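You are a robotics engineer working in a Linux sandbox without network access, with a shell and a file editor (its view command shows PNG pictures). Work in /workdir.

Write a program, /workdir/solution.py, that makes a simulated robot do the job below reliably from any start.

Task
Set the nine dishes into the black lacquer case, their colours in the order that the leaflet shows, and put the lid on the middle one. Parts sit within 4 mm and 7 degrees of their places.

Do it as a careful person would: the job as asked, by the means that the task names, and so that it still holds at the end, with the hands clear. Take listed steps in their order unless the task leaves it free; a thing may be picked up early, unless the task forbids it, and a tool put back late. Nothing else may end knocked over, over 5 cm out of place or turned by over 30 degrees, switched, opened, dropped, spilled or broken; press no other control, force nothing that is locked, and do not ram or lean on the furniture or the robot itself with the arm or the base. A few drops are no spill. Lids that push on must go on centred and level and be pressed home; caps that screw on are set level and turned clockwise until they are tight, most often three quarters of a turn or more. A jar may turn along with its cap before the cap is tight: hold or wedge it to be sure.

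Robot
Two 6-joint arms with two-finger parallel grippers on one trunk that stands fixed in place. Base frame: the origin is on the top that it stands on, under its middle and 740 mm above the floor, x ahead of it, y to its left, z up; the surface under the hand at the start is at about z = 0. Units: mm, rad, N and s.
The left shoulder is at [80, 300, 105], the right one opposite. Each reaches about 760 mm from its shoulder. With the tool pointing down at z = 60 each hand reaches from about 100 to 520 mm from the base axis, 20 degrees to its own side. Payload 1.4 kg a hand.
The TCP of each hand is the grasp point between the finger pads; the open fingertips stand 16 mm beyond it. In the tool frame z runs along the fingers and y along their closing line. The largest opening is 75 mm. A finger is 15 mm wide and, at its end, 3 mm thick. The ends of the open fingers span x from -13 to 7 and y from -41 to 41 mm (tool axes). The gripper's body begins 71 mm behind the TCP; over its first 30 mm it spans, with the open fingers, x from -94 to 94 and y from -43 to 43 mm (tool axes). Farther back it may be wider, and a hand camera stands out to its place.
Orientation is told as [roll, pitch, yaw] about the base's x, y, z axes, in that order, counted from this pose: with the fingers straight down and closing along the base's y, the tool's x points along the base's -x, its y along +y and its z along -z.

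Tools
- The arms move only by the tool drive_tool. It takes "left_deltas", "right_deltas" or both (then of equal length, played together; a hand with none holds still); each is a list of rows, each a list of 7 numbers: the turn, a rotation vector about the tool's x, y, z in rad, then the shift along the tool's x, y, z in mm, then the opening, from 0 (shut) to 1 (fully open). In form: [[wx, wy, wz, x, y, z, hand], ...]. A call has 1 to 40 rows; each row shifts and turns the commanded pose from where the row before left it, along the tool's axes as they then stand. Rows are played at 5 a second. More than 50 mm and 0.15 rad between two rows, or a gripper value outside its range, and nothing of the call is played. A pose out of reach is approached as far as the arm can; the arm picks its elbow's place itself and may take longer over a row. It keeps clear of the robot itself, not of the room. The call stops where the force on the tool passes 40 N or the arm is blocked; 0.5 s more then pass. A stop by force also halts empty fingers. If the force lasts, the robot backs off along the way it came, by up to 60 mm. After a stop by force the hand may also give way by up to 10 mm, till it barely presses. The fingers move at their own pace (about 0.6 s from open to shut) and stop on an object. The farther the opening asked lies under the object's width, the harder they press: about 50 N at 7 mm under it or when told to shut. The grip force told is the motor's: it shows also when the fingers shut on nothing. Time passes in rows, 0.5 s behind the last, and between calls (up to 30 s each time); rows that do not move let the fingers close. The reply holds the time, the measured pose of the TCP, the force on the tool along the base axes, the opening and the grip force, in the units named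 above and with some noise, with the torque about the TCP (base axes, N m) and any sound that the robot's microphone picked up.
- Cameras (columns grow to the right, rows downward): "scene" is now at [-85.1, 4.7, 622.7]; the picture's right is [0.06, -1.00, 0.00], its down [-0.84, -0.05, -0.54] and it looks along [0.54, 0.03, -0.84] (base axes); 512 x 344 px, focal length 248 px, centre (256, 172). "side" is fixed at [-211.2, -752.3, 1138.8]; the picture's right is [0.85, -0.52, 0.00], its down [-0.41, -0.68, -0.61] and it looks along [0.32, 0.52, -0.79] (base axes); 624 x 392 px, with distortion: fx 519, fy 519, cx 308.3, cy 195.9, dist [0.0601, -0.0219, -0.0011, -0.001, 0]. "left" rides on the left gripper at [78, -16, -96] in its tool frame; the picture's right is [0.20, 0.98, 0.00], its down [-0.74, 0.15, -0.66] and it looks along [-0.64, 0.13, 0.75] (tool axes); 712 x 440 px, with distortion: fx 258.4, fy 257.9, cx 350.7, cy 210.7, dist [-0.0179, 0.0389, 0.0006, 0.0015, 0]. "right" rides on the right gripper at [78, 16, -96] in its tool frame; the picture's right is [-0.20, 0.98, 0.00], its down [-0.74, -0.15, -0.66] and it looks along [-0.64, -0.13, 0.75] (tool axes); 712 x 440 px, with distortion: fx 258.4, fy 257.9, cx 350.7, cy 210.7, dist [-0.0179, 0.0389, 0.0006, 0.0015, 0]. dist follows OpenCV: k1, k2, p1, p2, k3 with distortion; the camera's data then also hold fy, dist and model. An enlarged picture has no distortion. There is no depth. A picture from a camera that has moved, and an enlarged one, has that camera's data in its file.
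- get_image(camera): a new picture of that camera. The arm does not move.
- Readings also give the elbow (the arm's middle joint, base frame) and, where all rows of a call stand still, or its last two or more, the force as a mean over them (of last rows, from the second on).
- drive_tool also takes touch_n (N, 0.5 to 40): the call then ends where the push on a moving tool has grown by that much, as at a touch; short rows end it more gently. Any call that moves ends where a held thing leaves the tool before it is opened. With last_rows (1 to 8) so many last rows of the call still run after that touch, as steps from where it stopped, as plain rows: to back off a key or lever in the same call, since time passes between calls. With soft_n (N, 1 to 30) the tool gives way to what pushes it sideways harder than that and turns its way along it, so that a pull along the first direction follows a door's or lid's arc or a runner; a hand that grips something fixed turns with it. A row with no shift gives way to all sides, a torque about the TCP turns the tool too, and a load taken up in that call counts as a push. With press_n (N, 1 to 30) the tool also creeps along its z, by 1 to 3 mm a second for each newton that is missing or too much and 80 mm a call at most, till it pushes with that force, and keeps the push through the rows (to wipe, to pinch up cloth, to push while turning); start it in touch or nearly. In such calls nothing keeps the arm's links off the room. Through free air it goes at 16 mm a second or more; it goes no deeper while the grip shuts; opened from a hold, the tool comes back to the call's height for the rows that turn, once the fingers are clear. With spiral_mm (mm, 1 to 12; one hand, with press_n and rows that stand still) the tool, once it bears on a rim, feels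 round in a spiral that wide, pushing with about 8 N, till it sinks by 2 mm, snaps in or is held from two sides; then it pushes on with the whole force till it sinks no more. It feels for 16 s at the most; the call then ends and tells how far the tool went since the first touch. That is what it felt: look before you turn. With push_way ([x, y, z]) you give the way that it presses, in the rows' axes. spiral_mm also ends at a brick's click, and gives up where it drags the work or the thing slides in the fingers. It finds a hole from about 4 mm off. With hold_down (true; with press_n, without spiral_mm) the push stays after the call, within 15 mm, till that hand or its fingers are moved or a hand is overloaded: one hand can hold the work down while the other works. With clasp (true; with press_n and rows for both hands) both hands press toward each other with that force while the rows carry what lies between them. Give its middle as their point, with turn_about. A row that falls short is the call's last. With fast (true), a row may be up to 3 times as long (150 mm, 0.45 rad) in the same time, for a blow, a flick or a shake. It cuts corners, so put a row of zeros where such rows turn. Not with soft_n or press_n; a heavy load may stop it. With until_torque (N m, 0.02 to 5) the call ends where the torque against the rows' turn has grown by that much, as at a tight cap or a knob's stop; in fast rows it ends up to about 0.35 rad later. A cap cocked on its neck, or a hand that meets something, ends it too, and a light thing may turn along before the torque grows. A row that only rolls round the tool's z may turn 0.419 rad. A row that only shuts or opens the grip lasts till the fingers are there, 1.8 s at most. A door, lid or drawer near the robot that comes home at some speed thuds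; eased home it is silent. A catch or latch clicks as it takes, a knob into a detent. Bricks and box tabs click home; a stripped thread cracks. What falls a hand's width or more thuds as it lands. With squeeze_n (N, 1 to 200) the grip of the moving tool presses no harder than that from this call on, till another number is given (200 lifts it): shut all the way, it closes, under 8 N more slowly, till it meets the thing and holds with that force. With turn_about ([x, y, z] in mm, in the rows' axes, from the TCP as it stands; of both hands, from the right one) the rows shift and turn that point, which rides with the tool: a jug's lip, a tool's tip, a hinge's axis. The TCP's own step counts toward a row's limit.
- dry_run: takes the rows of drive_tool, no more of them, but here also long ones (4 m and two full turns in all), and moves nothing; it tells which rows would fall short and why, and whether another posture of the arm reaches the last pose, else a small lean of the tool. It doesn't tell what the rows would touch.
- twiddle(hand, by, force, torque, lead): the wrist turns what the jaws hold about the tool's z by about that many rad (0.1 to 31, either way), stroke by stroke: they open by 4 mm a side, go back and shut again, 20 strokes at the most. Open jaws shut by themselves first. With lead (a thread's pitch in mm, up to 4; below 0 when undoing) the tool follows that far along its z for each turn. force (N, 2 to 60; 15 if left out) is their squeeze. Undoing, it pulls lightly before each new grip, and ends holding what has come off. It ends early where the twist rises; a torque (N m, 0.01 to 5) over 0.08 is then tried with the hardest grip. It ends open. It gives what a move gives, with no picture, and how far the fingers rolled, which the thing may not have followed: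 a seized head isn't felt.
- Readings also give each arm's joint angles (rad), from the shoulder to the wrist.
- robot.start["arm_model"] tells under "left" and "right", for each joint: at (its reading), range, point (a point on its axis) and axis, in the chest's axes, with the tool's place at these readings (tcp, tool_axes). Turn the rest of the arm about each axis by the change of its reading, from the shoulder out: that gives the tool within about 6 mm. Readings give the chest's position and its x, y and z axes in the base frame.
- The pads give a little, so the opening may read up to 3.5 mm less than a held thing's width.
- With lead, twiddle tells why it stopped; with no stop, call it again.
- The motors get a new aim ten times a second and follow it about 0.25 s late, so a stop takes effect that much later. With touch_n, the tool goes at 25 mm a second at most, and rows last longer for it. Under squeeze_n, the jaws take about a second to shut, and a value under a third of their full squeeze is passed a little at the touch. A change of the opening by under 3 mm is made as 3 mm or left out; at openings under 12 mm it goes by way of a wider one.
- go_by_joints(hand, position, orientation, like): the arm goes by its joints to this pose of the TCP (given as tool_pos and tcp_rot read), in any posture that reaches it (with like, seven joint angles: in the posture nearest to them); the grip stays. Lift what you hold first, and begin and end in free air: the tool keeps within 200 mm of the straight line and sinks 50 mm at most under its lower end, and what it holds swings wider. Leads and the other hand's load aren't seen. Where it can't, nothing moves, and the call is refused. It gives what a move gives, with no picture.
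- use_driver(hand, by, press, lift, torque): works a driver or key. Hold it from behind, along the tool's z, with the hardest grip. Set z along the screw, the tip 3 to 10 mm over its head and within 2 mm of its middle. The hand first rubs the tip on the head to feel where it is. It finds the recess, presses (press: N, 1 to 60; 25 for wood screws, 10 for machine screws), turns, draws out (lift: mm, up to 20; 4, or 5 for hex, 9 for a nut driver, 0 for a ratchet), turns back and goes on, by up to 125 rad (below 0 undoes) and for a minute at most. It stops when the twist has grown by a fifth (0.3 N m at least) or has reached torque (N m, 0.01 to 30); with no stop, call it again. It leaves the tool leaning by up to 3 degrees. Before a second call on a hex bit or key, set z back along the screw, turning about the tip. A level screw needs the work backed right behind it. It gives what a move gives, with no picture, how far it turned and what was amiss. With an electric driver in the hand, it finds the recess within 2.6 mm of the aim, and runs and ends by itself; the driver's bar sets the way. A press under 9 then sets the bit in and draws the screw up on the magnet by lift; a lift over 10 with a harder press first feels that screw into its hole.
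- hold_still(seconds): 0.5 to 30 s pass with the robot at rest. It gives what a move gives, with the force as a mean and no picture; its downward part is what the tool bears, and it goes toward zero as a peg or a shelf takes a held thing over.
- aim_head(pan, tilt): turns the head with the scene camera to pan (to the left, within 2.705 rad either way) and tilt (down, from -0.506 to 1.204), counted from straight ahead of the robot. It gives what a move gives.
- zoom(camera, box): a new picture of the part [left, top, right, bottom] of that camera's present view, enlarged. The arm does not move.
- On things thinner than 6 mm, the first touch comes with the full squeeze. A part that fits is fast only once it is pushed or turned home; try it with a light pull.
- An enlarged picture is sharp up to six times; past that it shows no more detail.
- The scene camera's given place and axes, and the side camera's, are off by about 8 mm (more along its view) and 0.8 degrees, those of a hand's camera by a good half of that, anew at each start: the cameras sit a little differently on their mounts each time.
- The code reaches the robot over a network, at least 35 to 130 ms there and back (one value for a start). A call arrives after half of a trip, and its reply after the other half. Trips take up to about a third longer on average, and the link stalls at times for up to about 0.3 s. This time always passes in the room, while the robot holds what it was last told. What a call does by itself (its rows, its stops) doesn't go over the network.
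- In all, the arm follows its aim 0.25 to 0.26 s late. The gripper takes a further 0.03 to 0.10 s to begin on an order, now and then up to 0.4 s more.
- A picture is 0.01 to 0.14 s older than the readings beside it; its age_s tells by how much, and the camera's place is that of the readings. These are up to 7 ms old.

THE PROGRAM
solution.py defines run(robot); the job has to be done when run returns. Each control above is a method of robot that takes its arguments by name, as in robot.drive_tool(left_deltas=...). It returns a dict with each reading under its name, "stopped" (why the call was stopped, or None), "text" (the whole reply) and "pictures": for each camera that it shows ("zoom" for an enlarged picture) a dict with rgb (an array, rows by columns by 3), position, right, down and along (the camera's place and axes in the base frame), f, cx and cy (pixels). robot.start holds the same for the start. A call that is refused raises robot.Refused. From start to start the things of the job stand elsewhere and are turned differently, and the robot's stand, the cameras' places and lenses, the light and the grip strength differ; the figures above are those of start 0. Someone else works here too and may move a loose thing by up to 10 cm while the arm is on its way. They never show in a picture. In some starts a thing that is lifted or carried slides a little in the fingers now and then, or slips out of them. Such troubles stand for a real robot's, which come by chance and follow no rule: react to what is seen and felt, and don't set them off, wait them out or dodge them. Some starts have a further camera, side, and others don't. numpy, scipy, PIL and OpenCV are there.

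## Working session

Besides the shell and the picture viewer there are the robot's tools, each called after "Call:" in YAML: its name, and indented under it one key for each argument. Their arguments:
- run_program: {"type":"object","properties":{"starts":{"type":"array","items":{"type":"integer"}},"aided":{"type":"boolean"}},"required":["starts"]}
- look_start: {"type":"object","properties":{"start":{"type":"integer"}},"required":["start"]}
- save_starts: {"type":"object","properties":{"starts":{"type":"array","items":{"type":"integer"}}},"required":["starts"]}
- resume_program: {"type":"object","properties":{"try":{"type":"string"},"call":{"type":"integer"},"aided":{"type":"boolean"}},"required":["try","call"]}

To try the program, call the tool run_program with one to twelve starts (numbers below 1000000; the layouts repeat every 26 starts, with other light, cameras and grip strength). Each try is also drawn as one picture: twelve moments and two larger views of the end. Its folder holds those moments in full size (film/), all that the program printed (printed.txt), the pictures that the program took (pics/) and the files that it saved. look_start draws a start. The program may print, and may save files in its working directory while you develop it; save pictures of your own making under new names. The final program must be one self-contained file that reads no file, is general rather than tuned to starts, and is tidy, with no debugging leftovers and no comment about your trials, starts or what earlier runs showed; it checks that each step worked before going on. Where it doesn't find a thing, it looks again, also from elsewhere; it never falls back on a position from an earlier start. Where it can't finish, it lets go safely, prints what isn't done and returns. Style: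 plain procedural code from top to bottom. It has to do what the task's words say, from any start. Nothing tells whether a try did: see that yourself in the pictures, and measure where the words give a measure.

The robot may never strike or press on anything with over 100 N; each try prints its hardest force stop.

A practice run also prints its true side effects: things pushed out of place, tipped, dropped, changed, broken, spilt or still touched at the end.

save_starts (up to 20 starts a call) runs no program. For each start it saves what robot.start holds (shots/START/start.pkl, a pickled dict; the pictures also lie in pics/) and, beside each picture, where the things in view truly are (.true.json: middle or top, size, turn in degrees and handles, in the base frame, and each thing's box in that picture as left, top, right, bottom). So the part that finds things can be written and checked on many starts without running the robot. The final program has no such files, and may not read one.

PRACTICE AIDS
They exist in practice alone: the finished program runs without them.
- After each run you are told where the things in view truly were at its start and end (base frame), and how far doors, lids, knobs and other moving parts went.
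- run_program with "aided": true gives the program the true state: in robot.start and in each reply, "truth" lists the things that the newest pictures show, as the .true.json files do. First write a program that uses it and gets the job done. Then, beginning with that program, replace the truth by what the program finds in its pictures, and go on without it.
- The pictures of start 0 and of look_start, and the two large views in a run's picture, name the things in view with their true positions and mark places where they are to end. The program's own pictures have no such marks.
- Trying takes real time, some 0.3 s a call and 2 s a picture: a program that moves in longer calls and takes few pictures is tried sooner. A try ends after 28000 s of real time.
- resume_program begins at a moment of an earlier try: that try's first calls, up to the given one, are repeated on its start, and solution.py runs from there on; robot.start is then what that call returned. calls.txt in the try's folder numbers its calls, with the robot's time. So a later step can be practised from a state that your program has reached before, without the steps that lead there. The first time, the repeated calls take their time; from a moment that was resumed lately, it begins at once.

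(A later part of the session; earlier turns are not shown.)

View /workdir/m1.png

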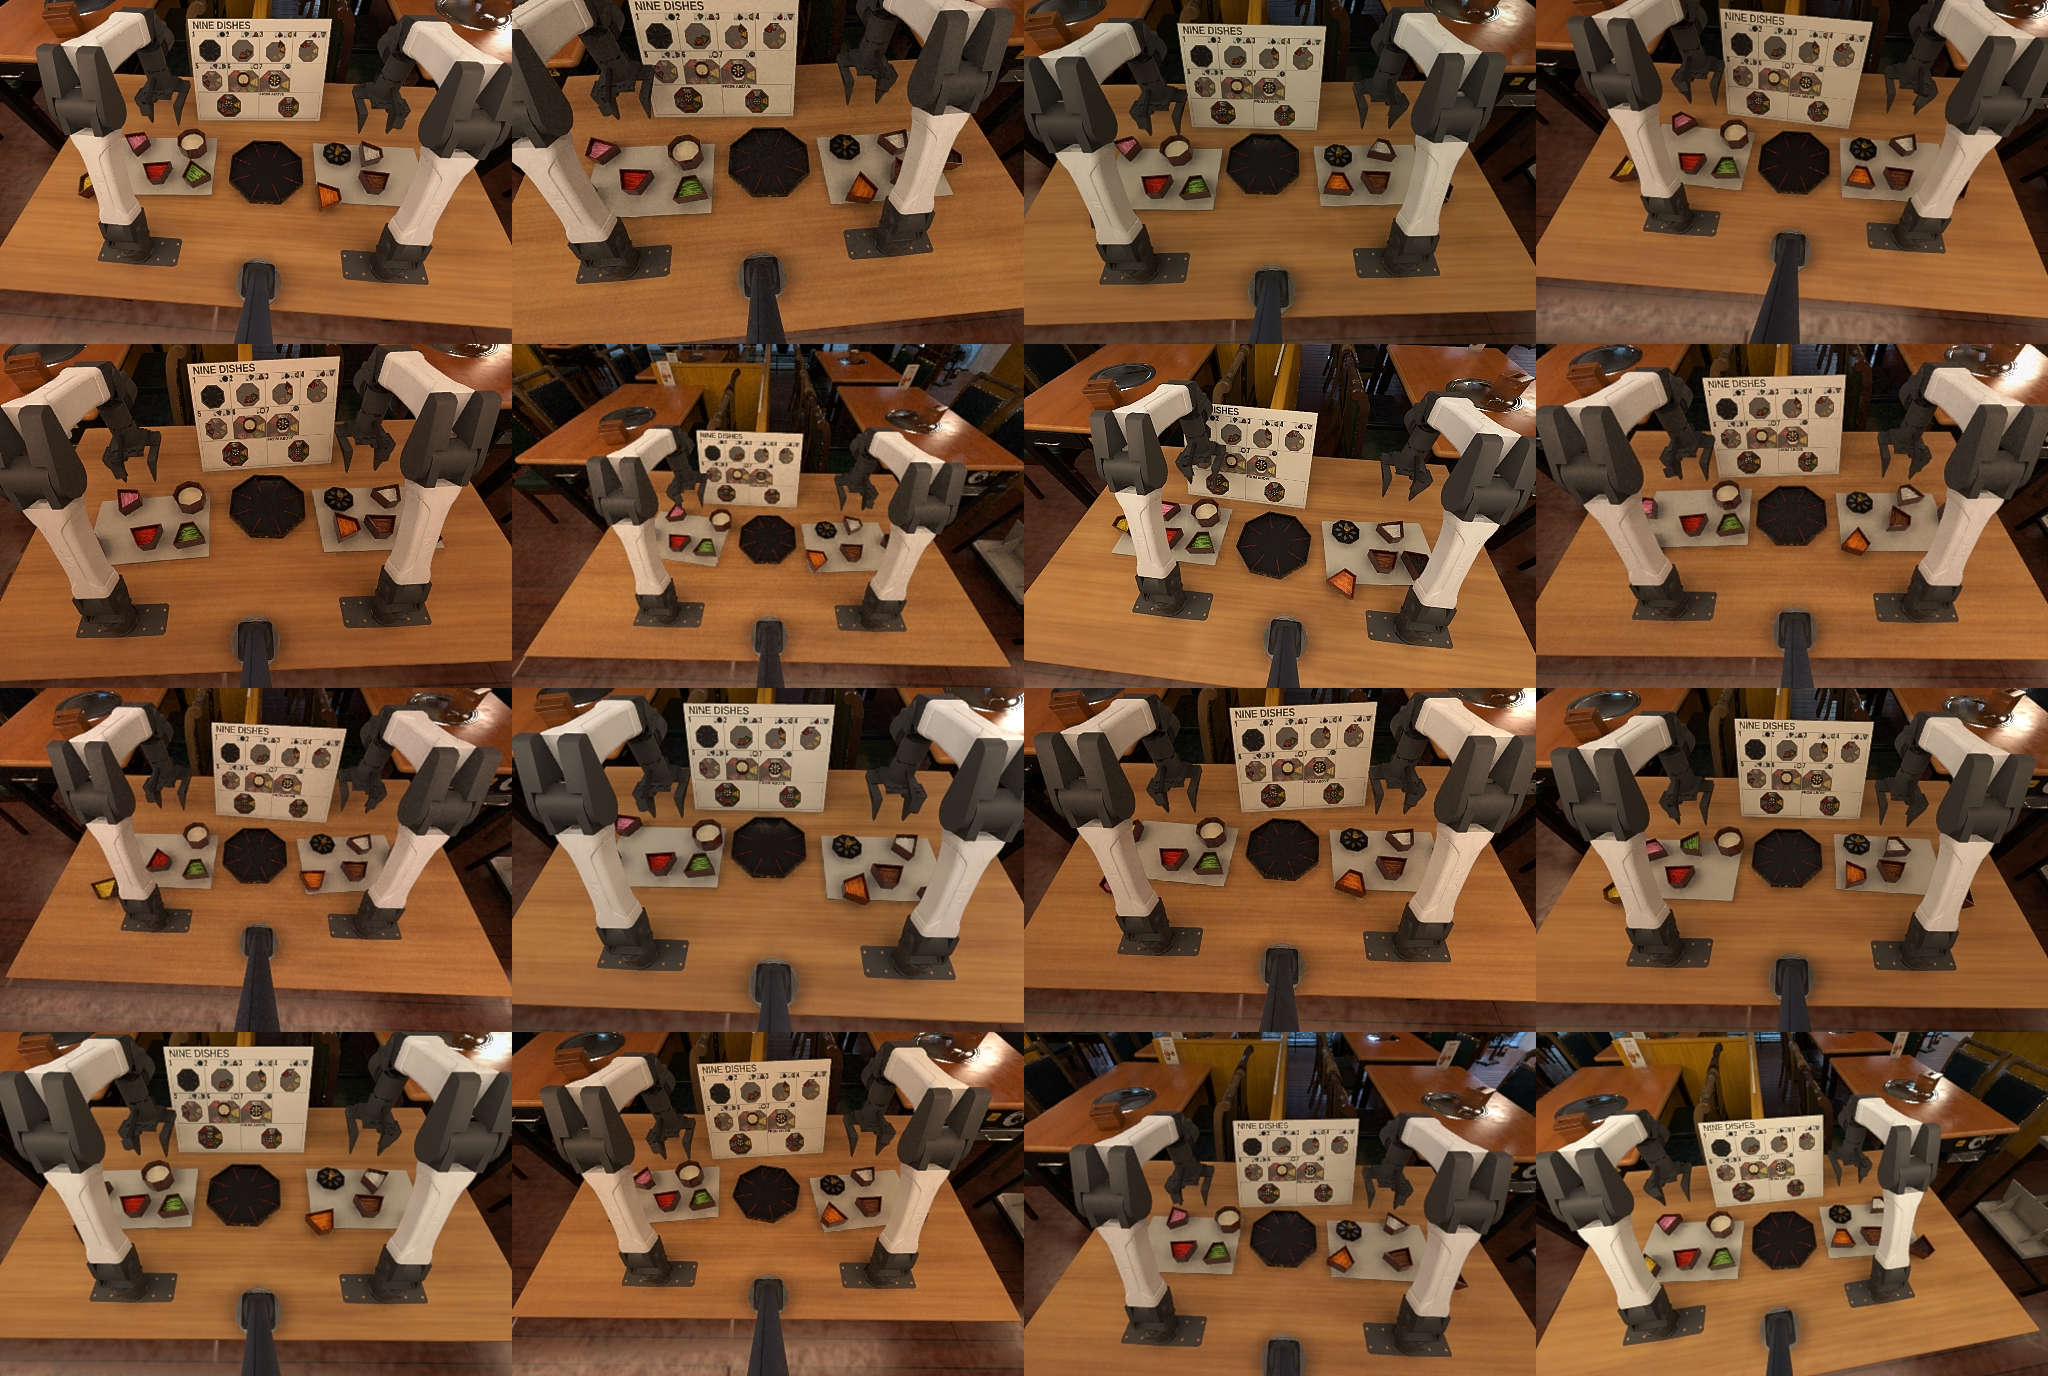

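```bash
cd /workdir; cat > solution.py <<'E'
def run(robot):
    import pickle
    t={x['name']:x for x in robot.start['truth']['scene']['things']} if isinstance(robot.start['truth'],dict) and 'scene' in robot.start['truth'] else None
    print(type(robot.start['truth']), repr(robot.start['truth'])[:3000])
    print([m for m in dir(robot) if not m.startswith('_')])
    r=robot.zoom(camera='scene',box=[180,10,340,125]); print(r['text']); print({k:(v if k!='rgb' else v.shape) for k,v in r['pictures']['zoom'].items()})
    r=robot.zoom(camera='scene',box=[190,20,275,77])
    r=robot.zoom(camera='scene',box=[250,20,335,77])
    r=robot.zoom(camera='scene',box=[190,62,275,122])
    r=robot.zoom(camera='scene',box=[250,62,335,122])
    r=robot.zoom(camera='scene',box=[215,135,320,210])
    r=robot.zoom(camera='scene',box=[115,125,225,200])
    r=robot.zoom(camera='scene',box=[310,135,420,215])
    r=robot.zoom(camera='right',box=[250,0,550,180]); print({k:(v if k!='rgb' else v.shape) for k,v in r['pictures']['zoom'].items()})
    r=robot.zoom(camera='right',box=[520,170,700,300])
    r=robot.zoom(camera='left',box=[150,0,350,180])
    r=robot.zoom(camera='left',box=[420,40,600,180])
    print(r.keys())
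E
```

```text
(no output)
```

Call:
run_program:
  starts: [0]
  aided: true

```text
start 0: the program ran to its end; ended at 1 s after 12 calls; force stops 0; side effects: none; picture: runs/003_start0/film.png
truly, at the start (base frame, mm): lacquer case middle [315.0, -4.0, 9.0], turned -89.0 degrees; carrot dish middle [227.0, -177.0, 26.0], turned -175.0 degrees; cucumber dish middle [269.0, 200.0, 26.0], turned 56.0 degrees; egg yolk dish middle [232.0, 486.0, 23.0], turned -45.0 degrees; beef dish middle [281.0, -310.0, 26.0], turned 86.0 degrees; egg white dish middle [380.0, -317.0, 26.0], turned 177.0 degrees; pepper dish middle [271.0, 310.0, 26.0], turned 99.0 degrees; mushroom dish middle [240.0, -456.0, 26.0], turned 180.0 degrees; radish dish middle [381.0, 398.0, 26.0], turned -142.0 degrees; wheat wrap dish middle [381.0, 227.0, 32.0], turned -76.0 degrees; inlaid lid middle [386.0, -219.0, 24.0], turned -102.0 degrees; dish board middle [328.0, -310.0, 4.0], turned -90.0 degrees; dish board middle [318.0, 313.0, 4.0], turned -86.0 degrees; nine dishes leaflet middle [619.0, 37.0, 133.0], turned -86.0 degrees
truly, at the end (base frame, mm): lacquer case middle [315.0, -4.0, 9.0], turned -89.0 degrees; carrot dish middle [227.0, -177.0, 26.0], turned -175.0 degrees; cucumber dish middle [269.0, 200.0, 26.0], turned 56.0 degrees; egg yolk dish middle [232.0, 486.0, 23.0], turned -45.0 degrees; beef dish middle [281.0, -310.0, 26.0], turned 86.0 degrees; egg white dish middle [380.0, -317.0, 26.0], turned 177.0 degrees; pepper dish middle [271.0, 310.0, 26.0], turned 99.0 degrees; mushroom dish middle [240.0, -456.0, 26.0], turned 180.0 degrees; radish dish middle [381.0, 398.0, 26.0], turned -142.0 degrees; wheat wrap dish middle [381.0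, 227.0, 32.0], turned -76.0 degrees; inlaid lid middle [386.0, -219.0, 24.0], turned -102.0 degrees; dish board middle [328.0, -310.0, 4.0], turned -90.0 degrees; dish board middle [318.0, 313.0, 4.0], turned -86.0 degrees; nine dishes leaflet middle [619.0, 37.0, 133.0], turned -86.0 degrees
_z': [0.0, 18.0]}, {'name': 'carrot dish', 'centre': [227.0, -177.0, 26.0], 'size': [82.0, 58.0, 36.0], 'yaw': -175.0, 'tilt': 0, 'foot_top_z': [8.0, 44.0]}, {'name': 'cucumber dish', 'centre': [269.0, 200.0, 26.0], 'size': [82.0, 58.0, 36.0], 'yaw': 56.0, 'tilt': 0, 'foot_top_z': [8.0, 44.0]}, {'name': 'egg yolk dish', 'centre': [232.0, 486.0, 23.0], 'size': [82.0, 58.0, 36.0], 'yaw': -45.0, 'tilt': 10, 'foot_top_z': [-4.0, 50.0]}, {'name': 'beef dish', 'centre': [281.0, -310.0, 26.0], 'size': [82.0, 58.0, 36.0], 'yaw': 86.0, 'tilt': 0, 'foot_top_z': [8.0, 44.0]}, {'name': 'egg white dish', 'centre': [380.0, -317.0, 26.0], 'size': [82.0, 58.0, 36.0], 'yaw': 177.0, 'tilt': 0, 'foot_top_z': [8.0, 44.0]}, {'name': 'pepper dish', 'centre': [271.0, 310.0, 26.0], 'size': [82.0, 58.0, 36.0], 'yaw': 99.0, 'tilt': 0, 'foot_top_z': [8.0, 44.0]}, {'name': 'mushroom dish', 'centre': [240.0, -456.0, 26.0], 'size': [82.0, 58.0, 36.0], 'yaw': 180.0, 'tilt': 0, 'foot_top_z': [8.0, 44.0]}, {'name': 'radish dish', 'centre': [381.0, 398.0, 26.0], 'size': [82.0, 58.0, 36.0], 'yaw': -142.0, 'tilt': 0, 'foot_top_z': [8.0, 44.0]}, {'name': 'wheat wrap dish', 'centre': [381.0, 227.0, 32.0], 'size': [84.0, 84.0, 48.0], 'yaw': -76.0, 'tilt': 0, 'foot_top_z': [8.0, 56.0]}, {'name': 'inlaid lid', 'centre': [386.0, -219.0, 24.0], 'size': [84.0, 84.0, 32.0], 'yaw': -102.0, 'tilt': 0, 'foot_top_z': [8.0, 40.0]}, {'name': 'dish board', 'centre': [328.0, -310.0, 4.0], 'size': [320.0, 210.0, 8.0], 'yaw': -90.0, 'tilt':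 0, 'foot_top_z': [0.0, 8.0]}, {'name': 'dish board', 'centre': [318.0, 313.0, 4.0], 'size': [320.0, 210.0, 8.0], 'yaw': -86.0, 'tilt': 0, 'foot_top_z': [0.0, 8.0]}, {'name': 'nine dishes leaflet', 'centre': [619.0, 37.0, 133.0], 'size': [420.0, 193.0, 265.0], 'yaw': -86.0, 'tilt': 0, 'foot_top_z': [0.0, 265.0]}]
['Refused', 'start']
2.99 times; it has an f, cx and cy of its own
{'position': array([-85.1,   4.7, 622.7]), 'right': array([ 0.0621, -0.9981,  0.    ]), 'down': array([-0.8422, -0.0524, -0.5367]), 'along': array([ 0.5356,  0.0333, -0.8438]), 'f': 742.0, 'cx': 244.0, 'cy': 484.6, 'age_s': 0.116, 'rgb': (344, 512, 3)}
{'position': array([ 322.1, -278.3,  219.4]), 'right': array([0.2104, 0.9776, 0.0044]), 'down': array([ 0.7522, -0.1648,  0.6381]), 'along': array([ 0.6245, -0.1309, -0.7699]), 'f': 615.0, 'cx': 240.5, 'cy': 507.7, 'age_s': 0.108, 'rgb': (443, 712, 3)}
dict_keys(['stopped', 'text', '3.15 times; it has an f, cx and cy of its own', 'truth', 'pictures'])
```

```bash
cd /workdir; ls runs/003_start0 runs/003_start0/pics; cat runs/003_start0/calls.txt; cat > mont.py <<'E'
import sys
from PIL import Image
def mont(files,out,cols=2,w=None):
    ims=[Image.open(f).convert('RGB') if isinstance(f,str) else Image.fromarray(f) for f in files]
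    if w: ims=[i.resize((w,int(i.height*w/i.width)),Image.LANCZOS) for i in ims]
    W=max(i.width for i in ims);H=max(i.height for i in ims)
    M=Image.new('RGB',(W*cols,H*((len(ims)+cols-1)//cols)))
    for k,i in enumerate(ims): M.paste(i,((k%cols)*W,(k//cols)*H))
    M.save(out)
if __name__=='__main__':
    mont(sys.argv[4:],sys.argv[1],int(sys.argv[2]),int(sys.argv[3]) or None)
E
python3 mont.py m1.png 2 800 $(ls runs/003_start0/pics/*zoom*.png | head -6); python3 mont.py m2.png 2 800 $(ls runs/003_start0/pics/*zoom*.png | tail -6)
```

```text
runs/003_start0:
calls.txt
film
film.png
pics
printed.txt
solution.py

runs/003_start0/pics:
000_left.json
000_left.png
000_right.json
000_right.png
000_scene.json
000_scene.png
000_side.json
000_side.png
001_zoom.json
001_zoom.png
002_zoom.json
002_zoom.png
003_zoom.json
003_zoom.png
004_zoom.json
004_zoom.png
005_zoom.json
005_zoom.png
006_zoom.json
006_zoom.png
007_zoom.json
007_zoom.png
008_zoom.json
008_zoom.png
009_zoom.json
009_zoom.png
010_zoom.json
010_zoom.png
011_zoom.json
011_zoom.png
012_zoom.json
012_zoom.png
1 0.1 s zoom
2 0.2 s zoom
3 0.3 s zoom
4 0.3 s zoom
5 0.4 s zoom
6 0.5 s zoom
7 0.6 s zoom
8 0.7 s zoom
9 0.8 s zoom
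10 0.9 s zoom
11 1.0 s zoom
12 1.1 s zoom
```

View /workdir/m1.png

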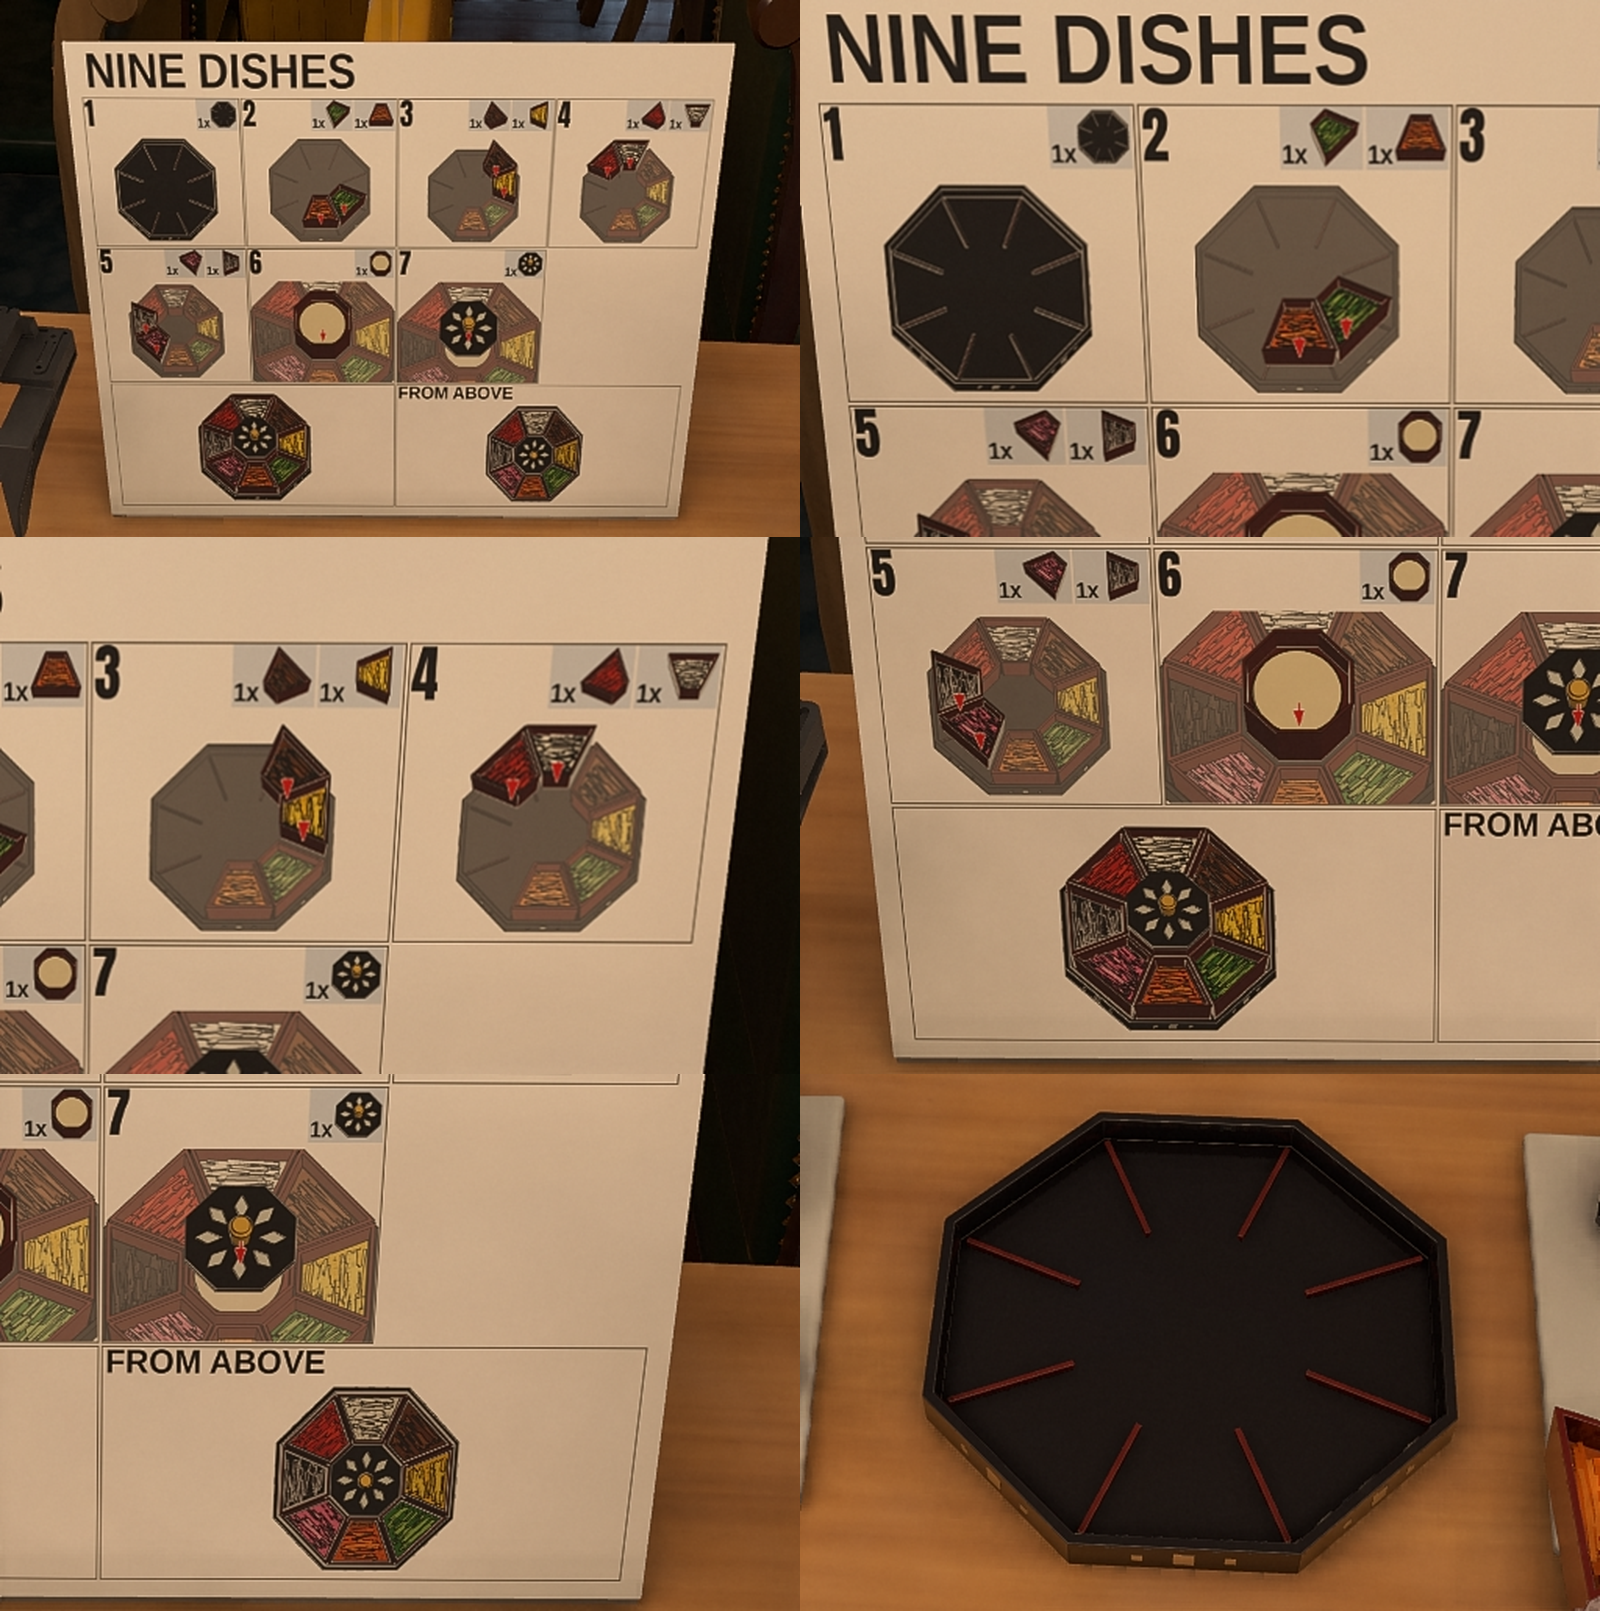

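View /workdir/m2.png

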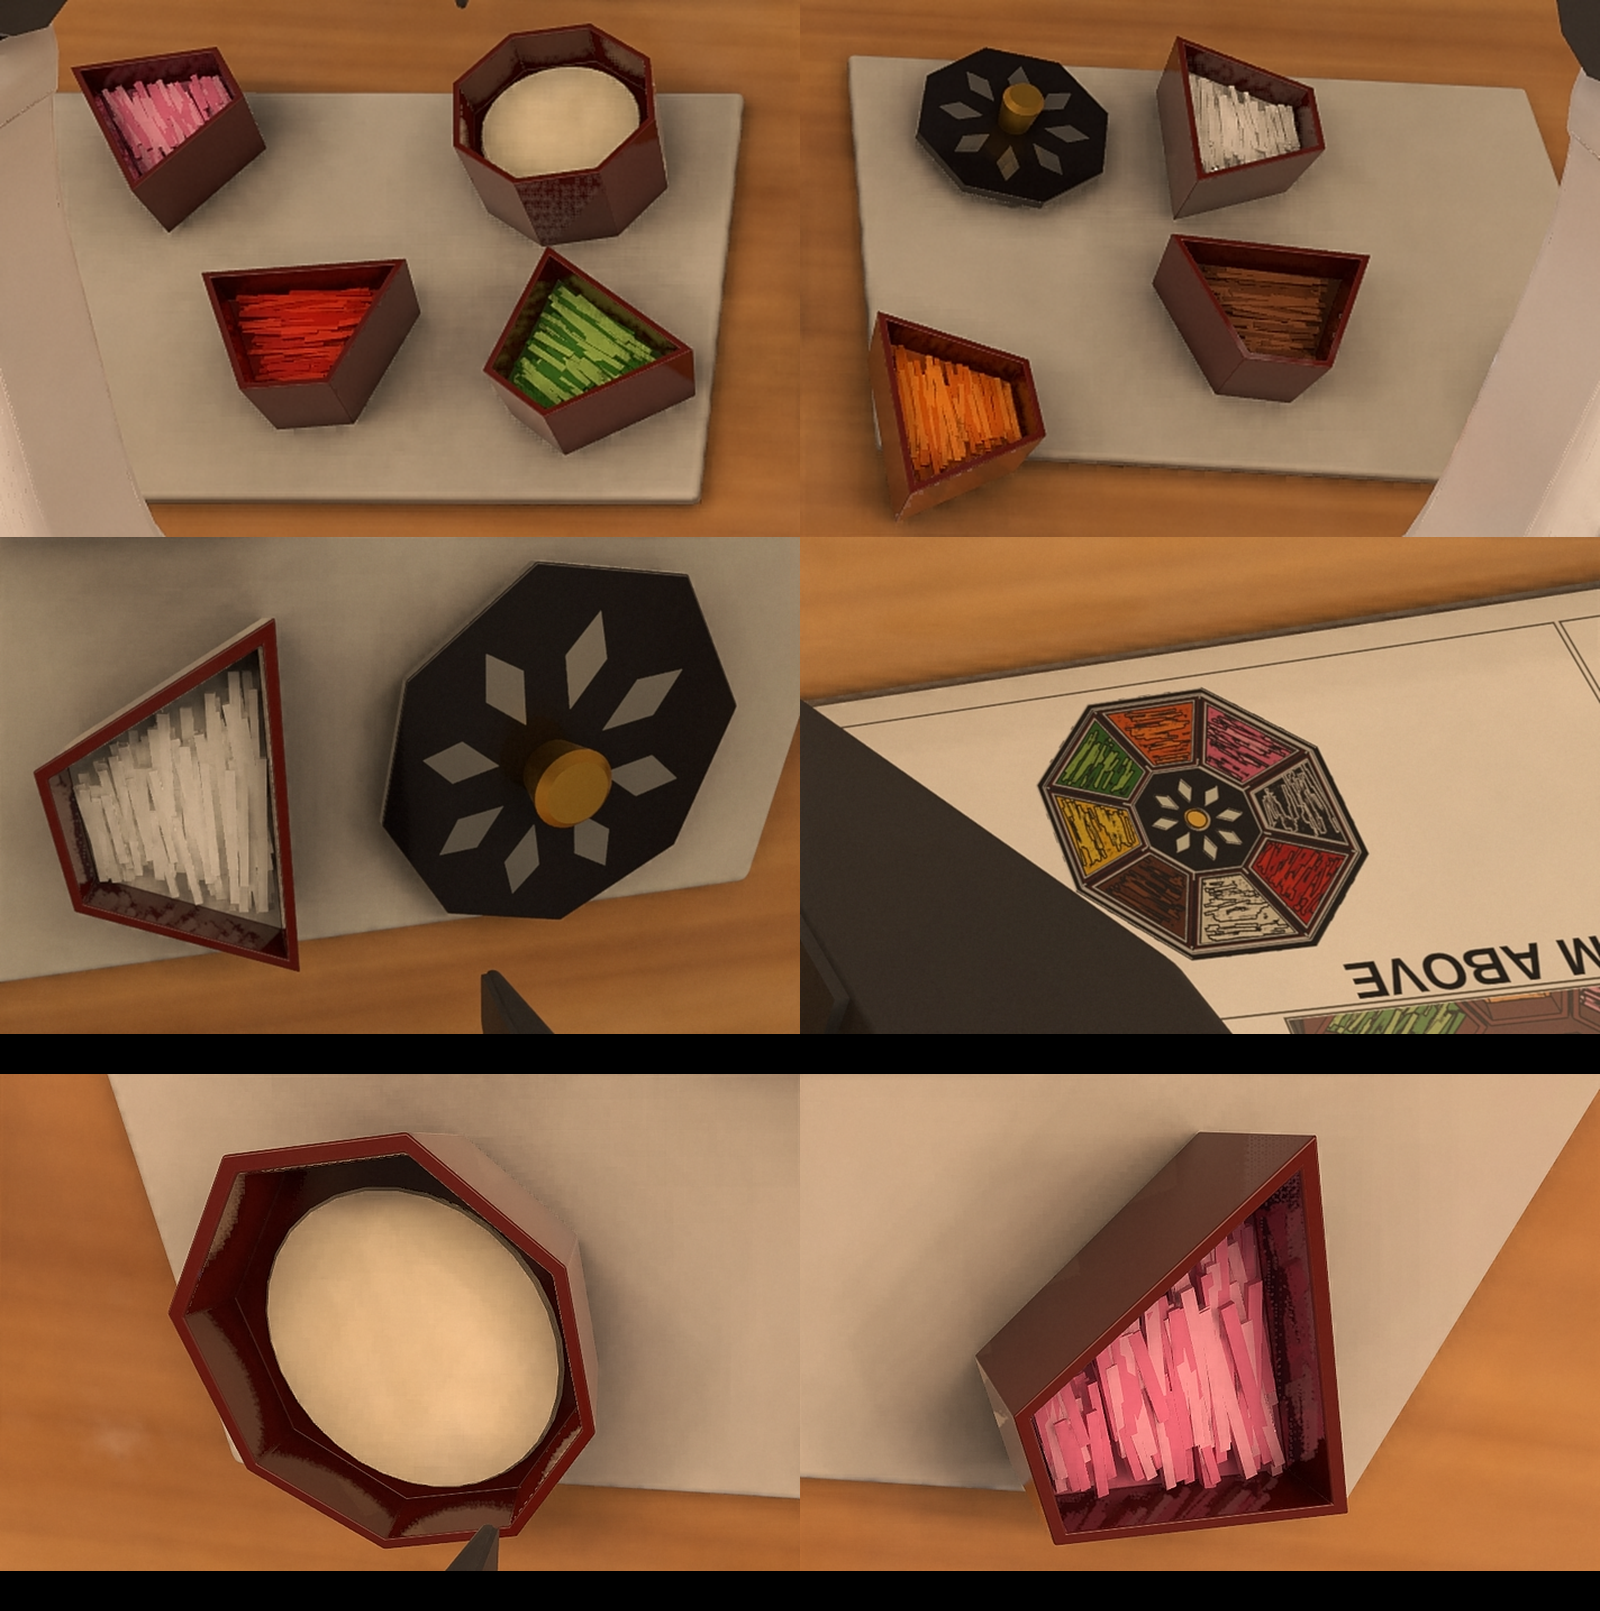

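View /workdir/runs/003_start0/film.png

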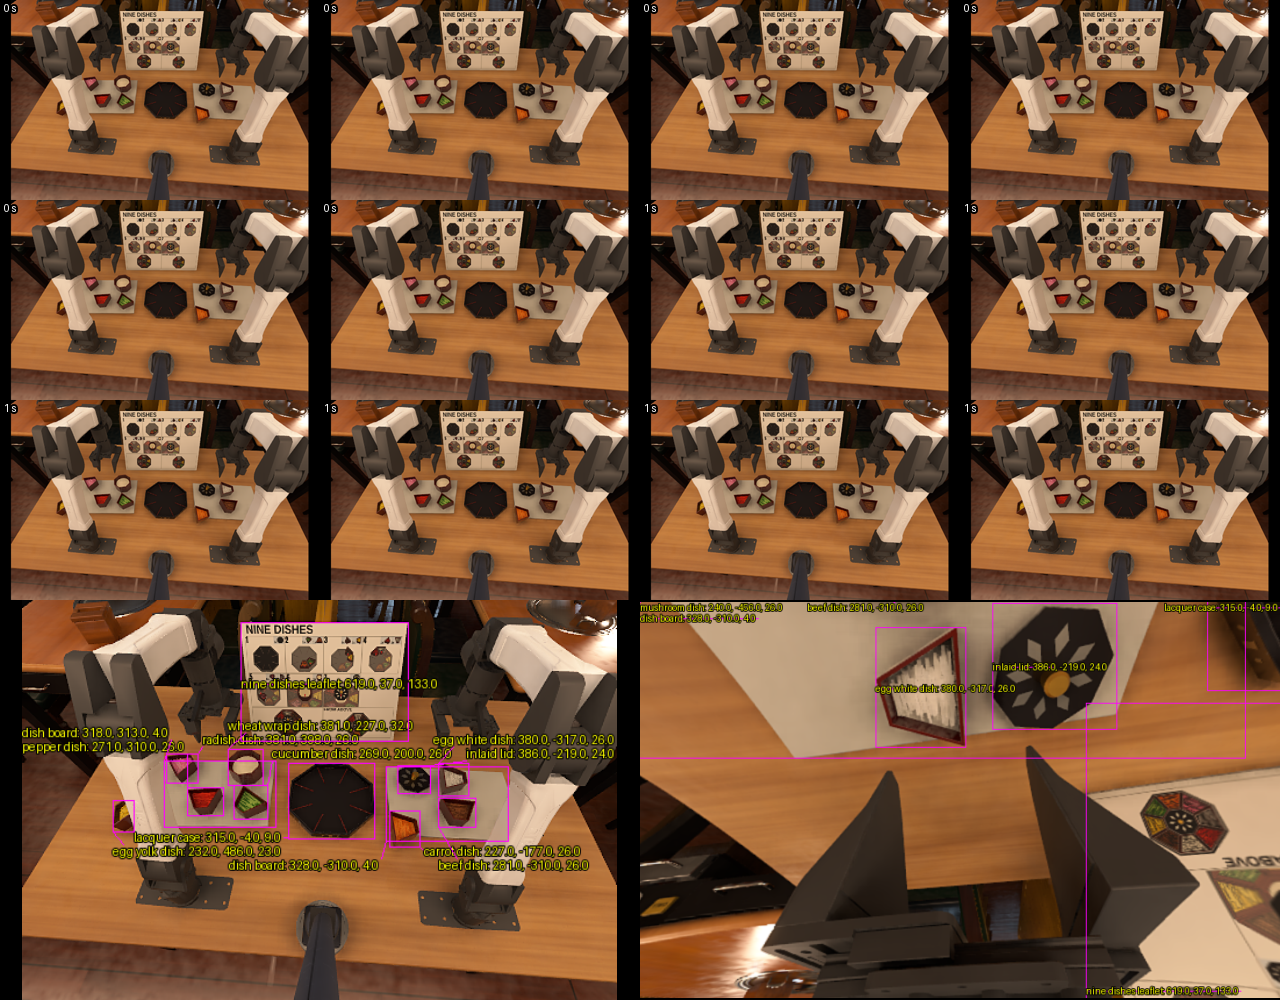

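```bash
cd /workdir; cat > lay.py <<'E'
import json,glob,pickle,numpy as np
def truth(s):
    T={}
    for f in glob.glob(f'/workdir/shots/{s}/pics/*.true.json'):
        for t in json.load(open(f))['things']:
            n=t['name']
            if 'board' in n: n+=' L' if t['centre'][1]>0 else ' R'
            T[n]=t
    return T
E
python3 -c "
from lay import *
import cv2
names=['lacquer case','nine dishes leaflet','carrot dish','cucumber dish','egg yolk dish','beef dish','egg white dish','pepper dish','mushroom dish','radish dish','wheat wrap dish','inlaid lid']
M=np.full((4*480,7*300,3),255,np.uint8)
M=np.full((7*290,4*500,3),255,np.uint8)
col={'carrot':(0,128,255),'cucumber':(0,180,0),'egg yolk':(0,220,220),'beef':(30,60,120),'egg white':(200,200,200),'pepper':(0,0,255),'mushroom':(50,50,50),'radish':(200,100,255)}
for s in range(26):
    T=truth(s)
    print(s,[ (T[n]['centre'][:2],T[n]['yaw']) for n in names[:2]], [(n[:6],T[n]['tilt']) for n in T if T[n]['tilt']], [n for n in names if n not in T])
    ox,oy=(s%4)*500+250,(s//4)*290+275
    P=lambda p:np.int32(np.c_[ox-p[:,1]*.4,oy-p[:,0]*.4])
    for n,t in T.items():
        a=np.radians(t['yaw']);R=np.array([[np.cos(a),-np.sin(a)],[np.sin(a),np.cos(a)]]);w,h,_=t['size']
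        if n[:-5] in col: q=np.array([[-17,-29],[17,-29],[41,29],[-41,29]])*[1,-1]
        elif w==h: q=w/2/np.cos(np.pi/8)*np.c_[np.cos(np.pi/8+np.arange(8)*np.pi/4),np.sin(np.pi/8+np.arange(8)*np.pi/4)]
        else: q=np.array([[-w,-h],[w,-h],[w,h],[-w,h]])/2
        cv2.polylines(M,[P(q@R.T+t['centre'][:2])],True,col.get(n[:-5],(0,0,0)),2 if n[:-5] in col else 1)
    for y in (300,-300): cv2.circle(M,tuple(P(np.array([[60,y]]))[0]),int(465*.4),(255,150,150),1)
    cv2.putText(M,str(s),(ox-240,oy-250),0,.7,(0,0,0))
cv2.imwrite('m1.png',M)
"
cat > solution.py <<'E'
import numpy as np
def run(robot):
    t={x['name']:x for x in robot.start['truth']}
    p=robot.start['pictures']['scene']
    def pr(X):
        d=np.array(X)-p['position']; z=d@p['along']
        return p['cx']+p['f']*(d@p['right'])/z,p['cy']+p['f']*(d@p['down'])/z
    u,v=pr(t['nine dishes leaflet']['centre']);k=p['f']/248
    robot.zoom(camera='scene',box=[max(0,u-85*k),max(0,v-55*k),u+85*k,v+60*k])
E
```

```text
0 [([315.0, -4.0], -89.0), ([619.0, 37.0], -86.0)] [('egg yo', 10)] []
1 [([302.0, -42.0], -94.0), ([568.0, 73.0], -94.0)] [('mushro', 11)] []
2 [([360.0, 23.0], -93.0), ([599.0, 50.0], -93.0)] [('egg yo', 8), ('mushro', 12)] []
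3 [([269.0, 8.0], -90.0), ([524.0, 35.0], -95.0)] [('egg yo', 11)] []
4 [([367.0, -47.0], -95.0), ([615.0, -51.0], -87.0)] [] []
5 [([335.0, 10.0], -90.0), ([604.0, 92.0], -92.0)] [] []
6 [([264.0, 57.0], -98.0), ([518.0, 172.0], -93.0)] [('carrot', 11)] []
7 [([335.0, 10.0], -90.0), ([594.0, 60.0], -87.0)] [('mushro', 9)] []
8 [([292.0, 21.0], -89.0), ([552.0, -39.0], -94.0)] [('egg yo', 10), ('radish', 11)] []
9 [([377.0, 21.0], -89.0), ([619.0, 58.0], -90.0)] [] []
10 [([343.0, 3.0], -94.0), ([603.0, -55.0], -85.0)] [('egg yo', 10), ('mushro', 9), ('radish', 8)] []
11 [([352.0, 17.0], -90.0), ([619.0, -27.0], -91.0)] [('mushro', 12)] []
12 [([333.0, 42.0], -92.0), ([600.0, 58.0], -90.0)] [('egg yo', 10)] []
13 [([330.0, 8.0], -102.0), ([595.0, 11.0], -85.0)] [] []
14 [([348.0, 8.0], -91.0), ([585.0, -28.0], -86.0)] [('mushro', 14)] []
15 [([270.0, -42.0], -94.0), ([535.0, -13.0], -90.0)] [] []Traceback (most recent call last):
  File "<string>", line 10, in <module>
    print(s,[ (T[n]['centre'][:2],T[n]['yaw']) for n in names[:2]], [(n[:6],T[n]['tilt']) for n in T if T[n]['tilt']], [n for n in names if n not in T])
               ~^^^
KeyError: 'nine dishes leaflet'
```

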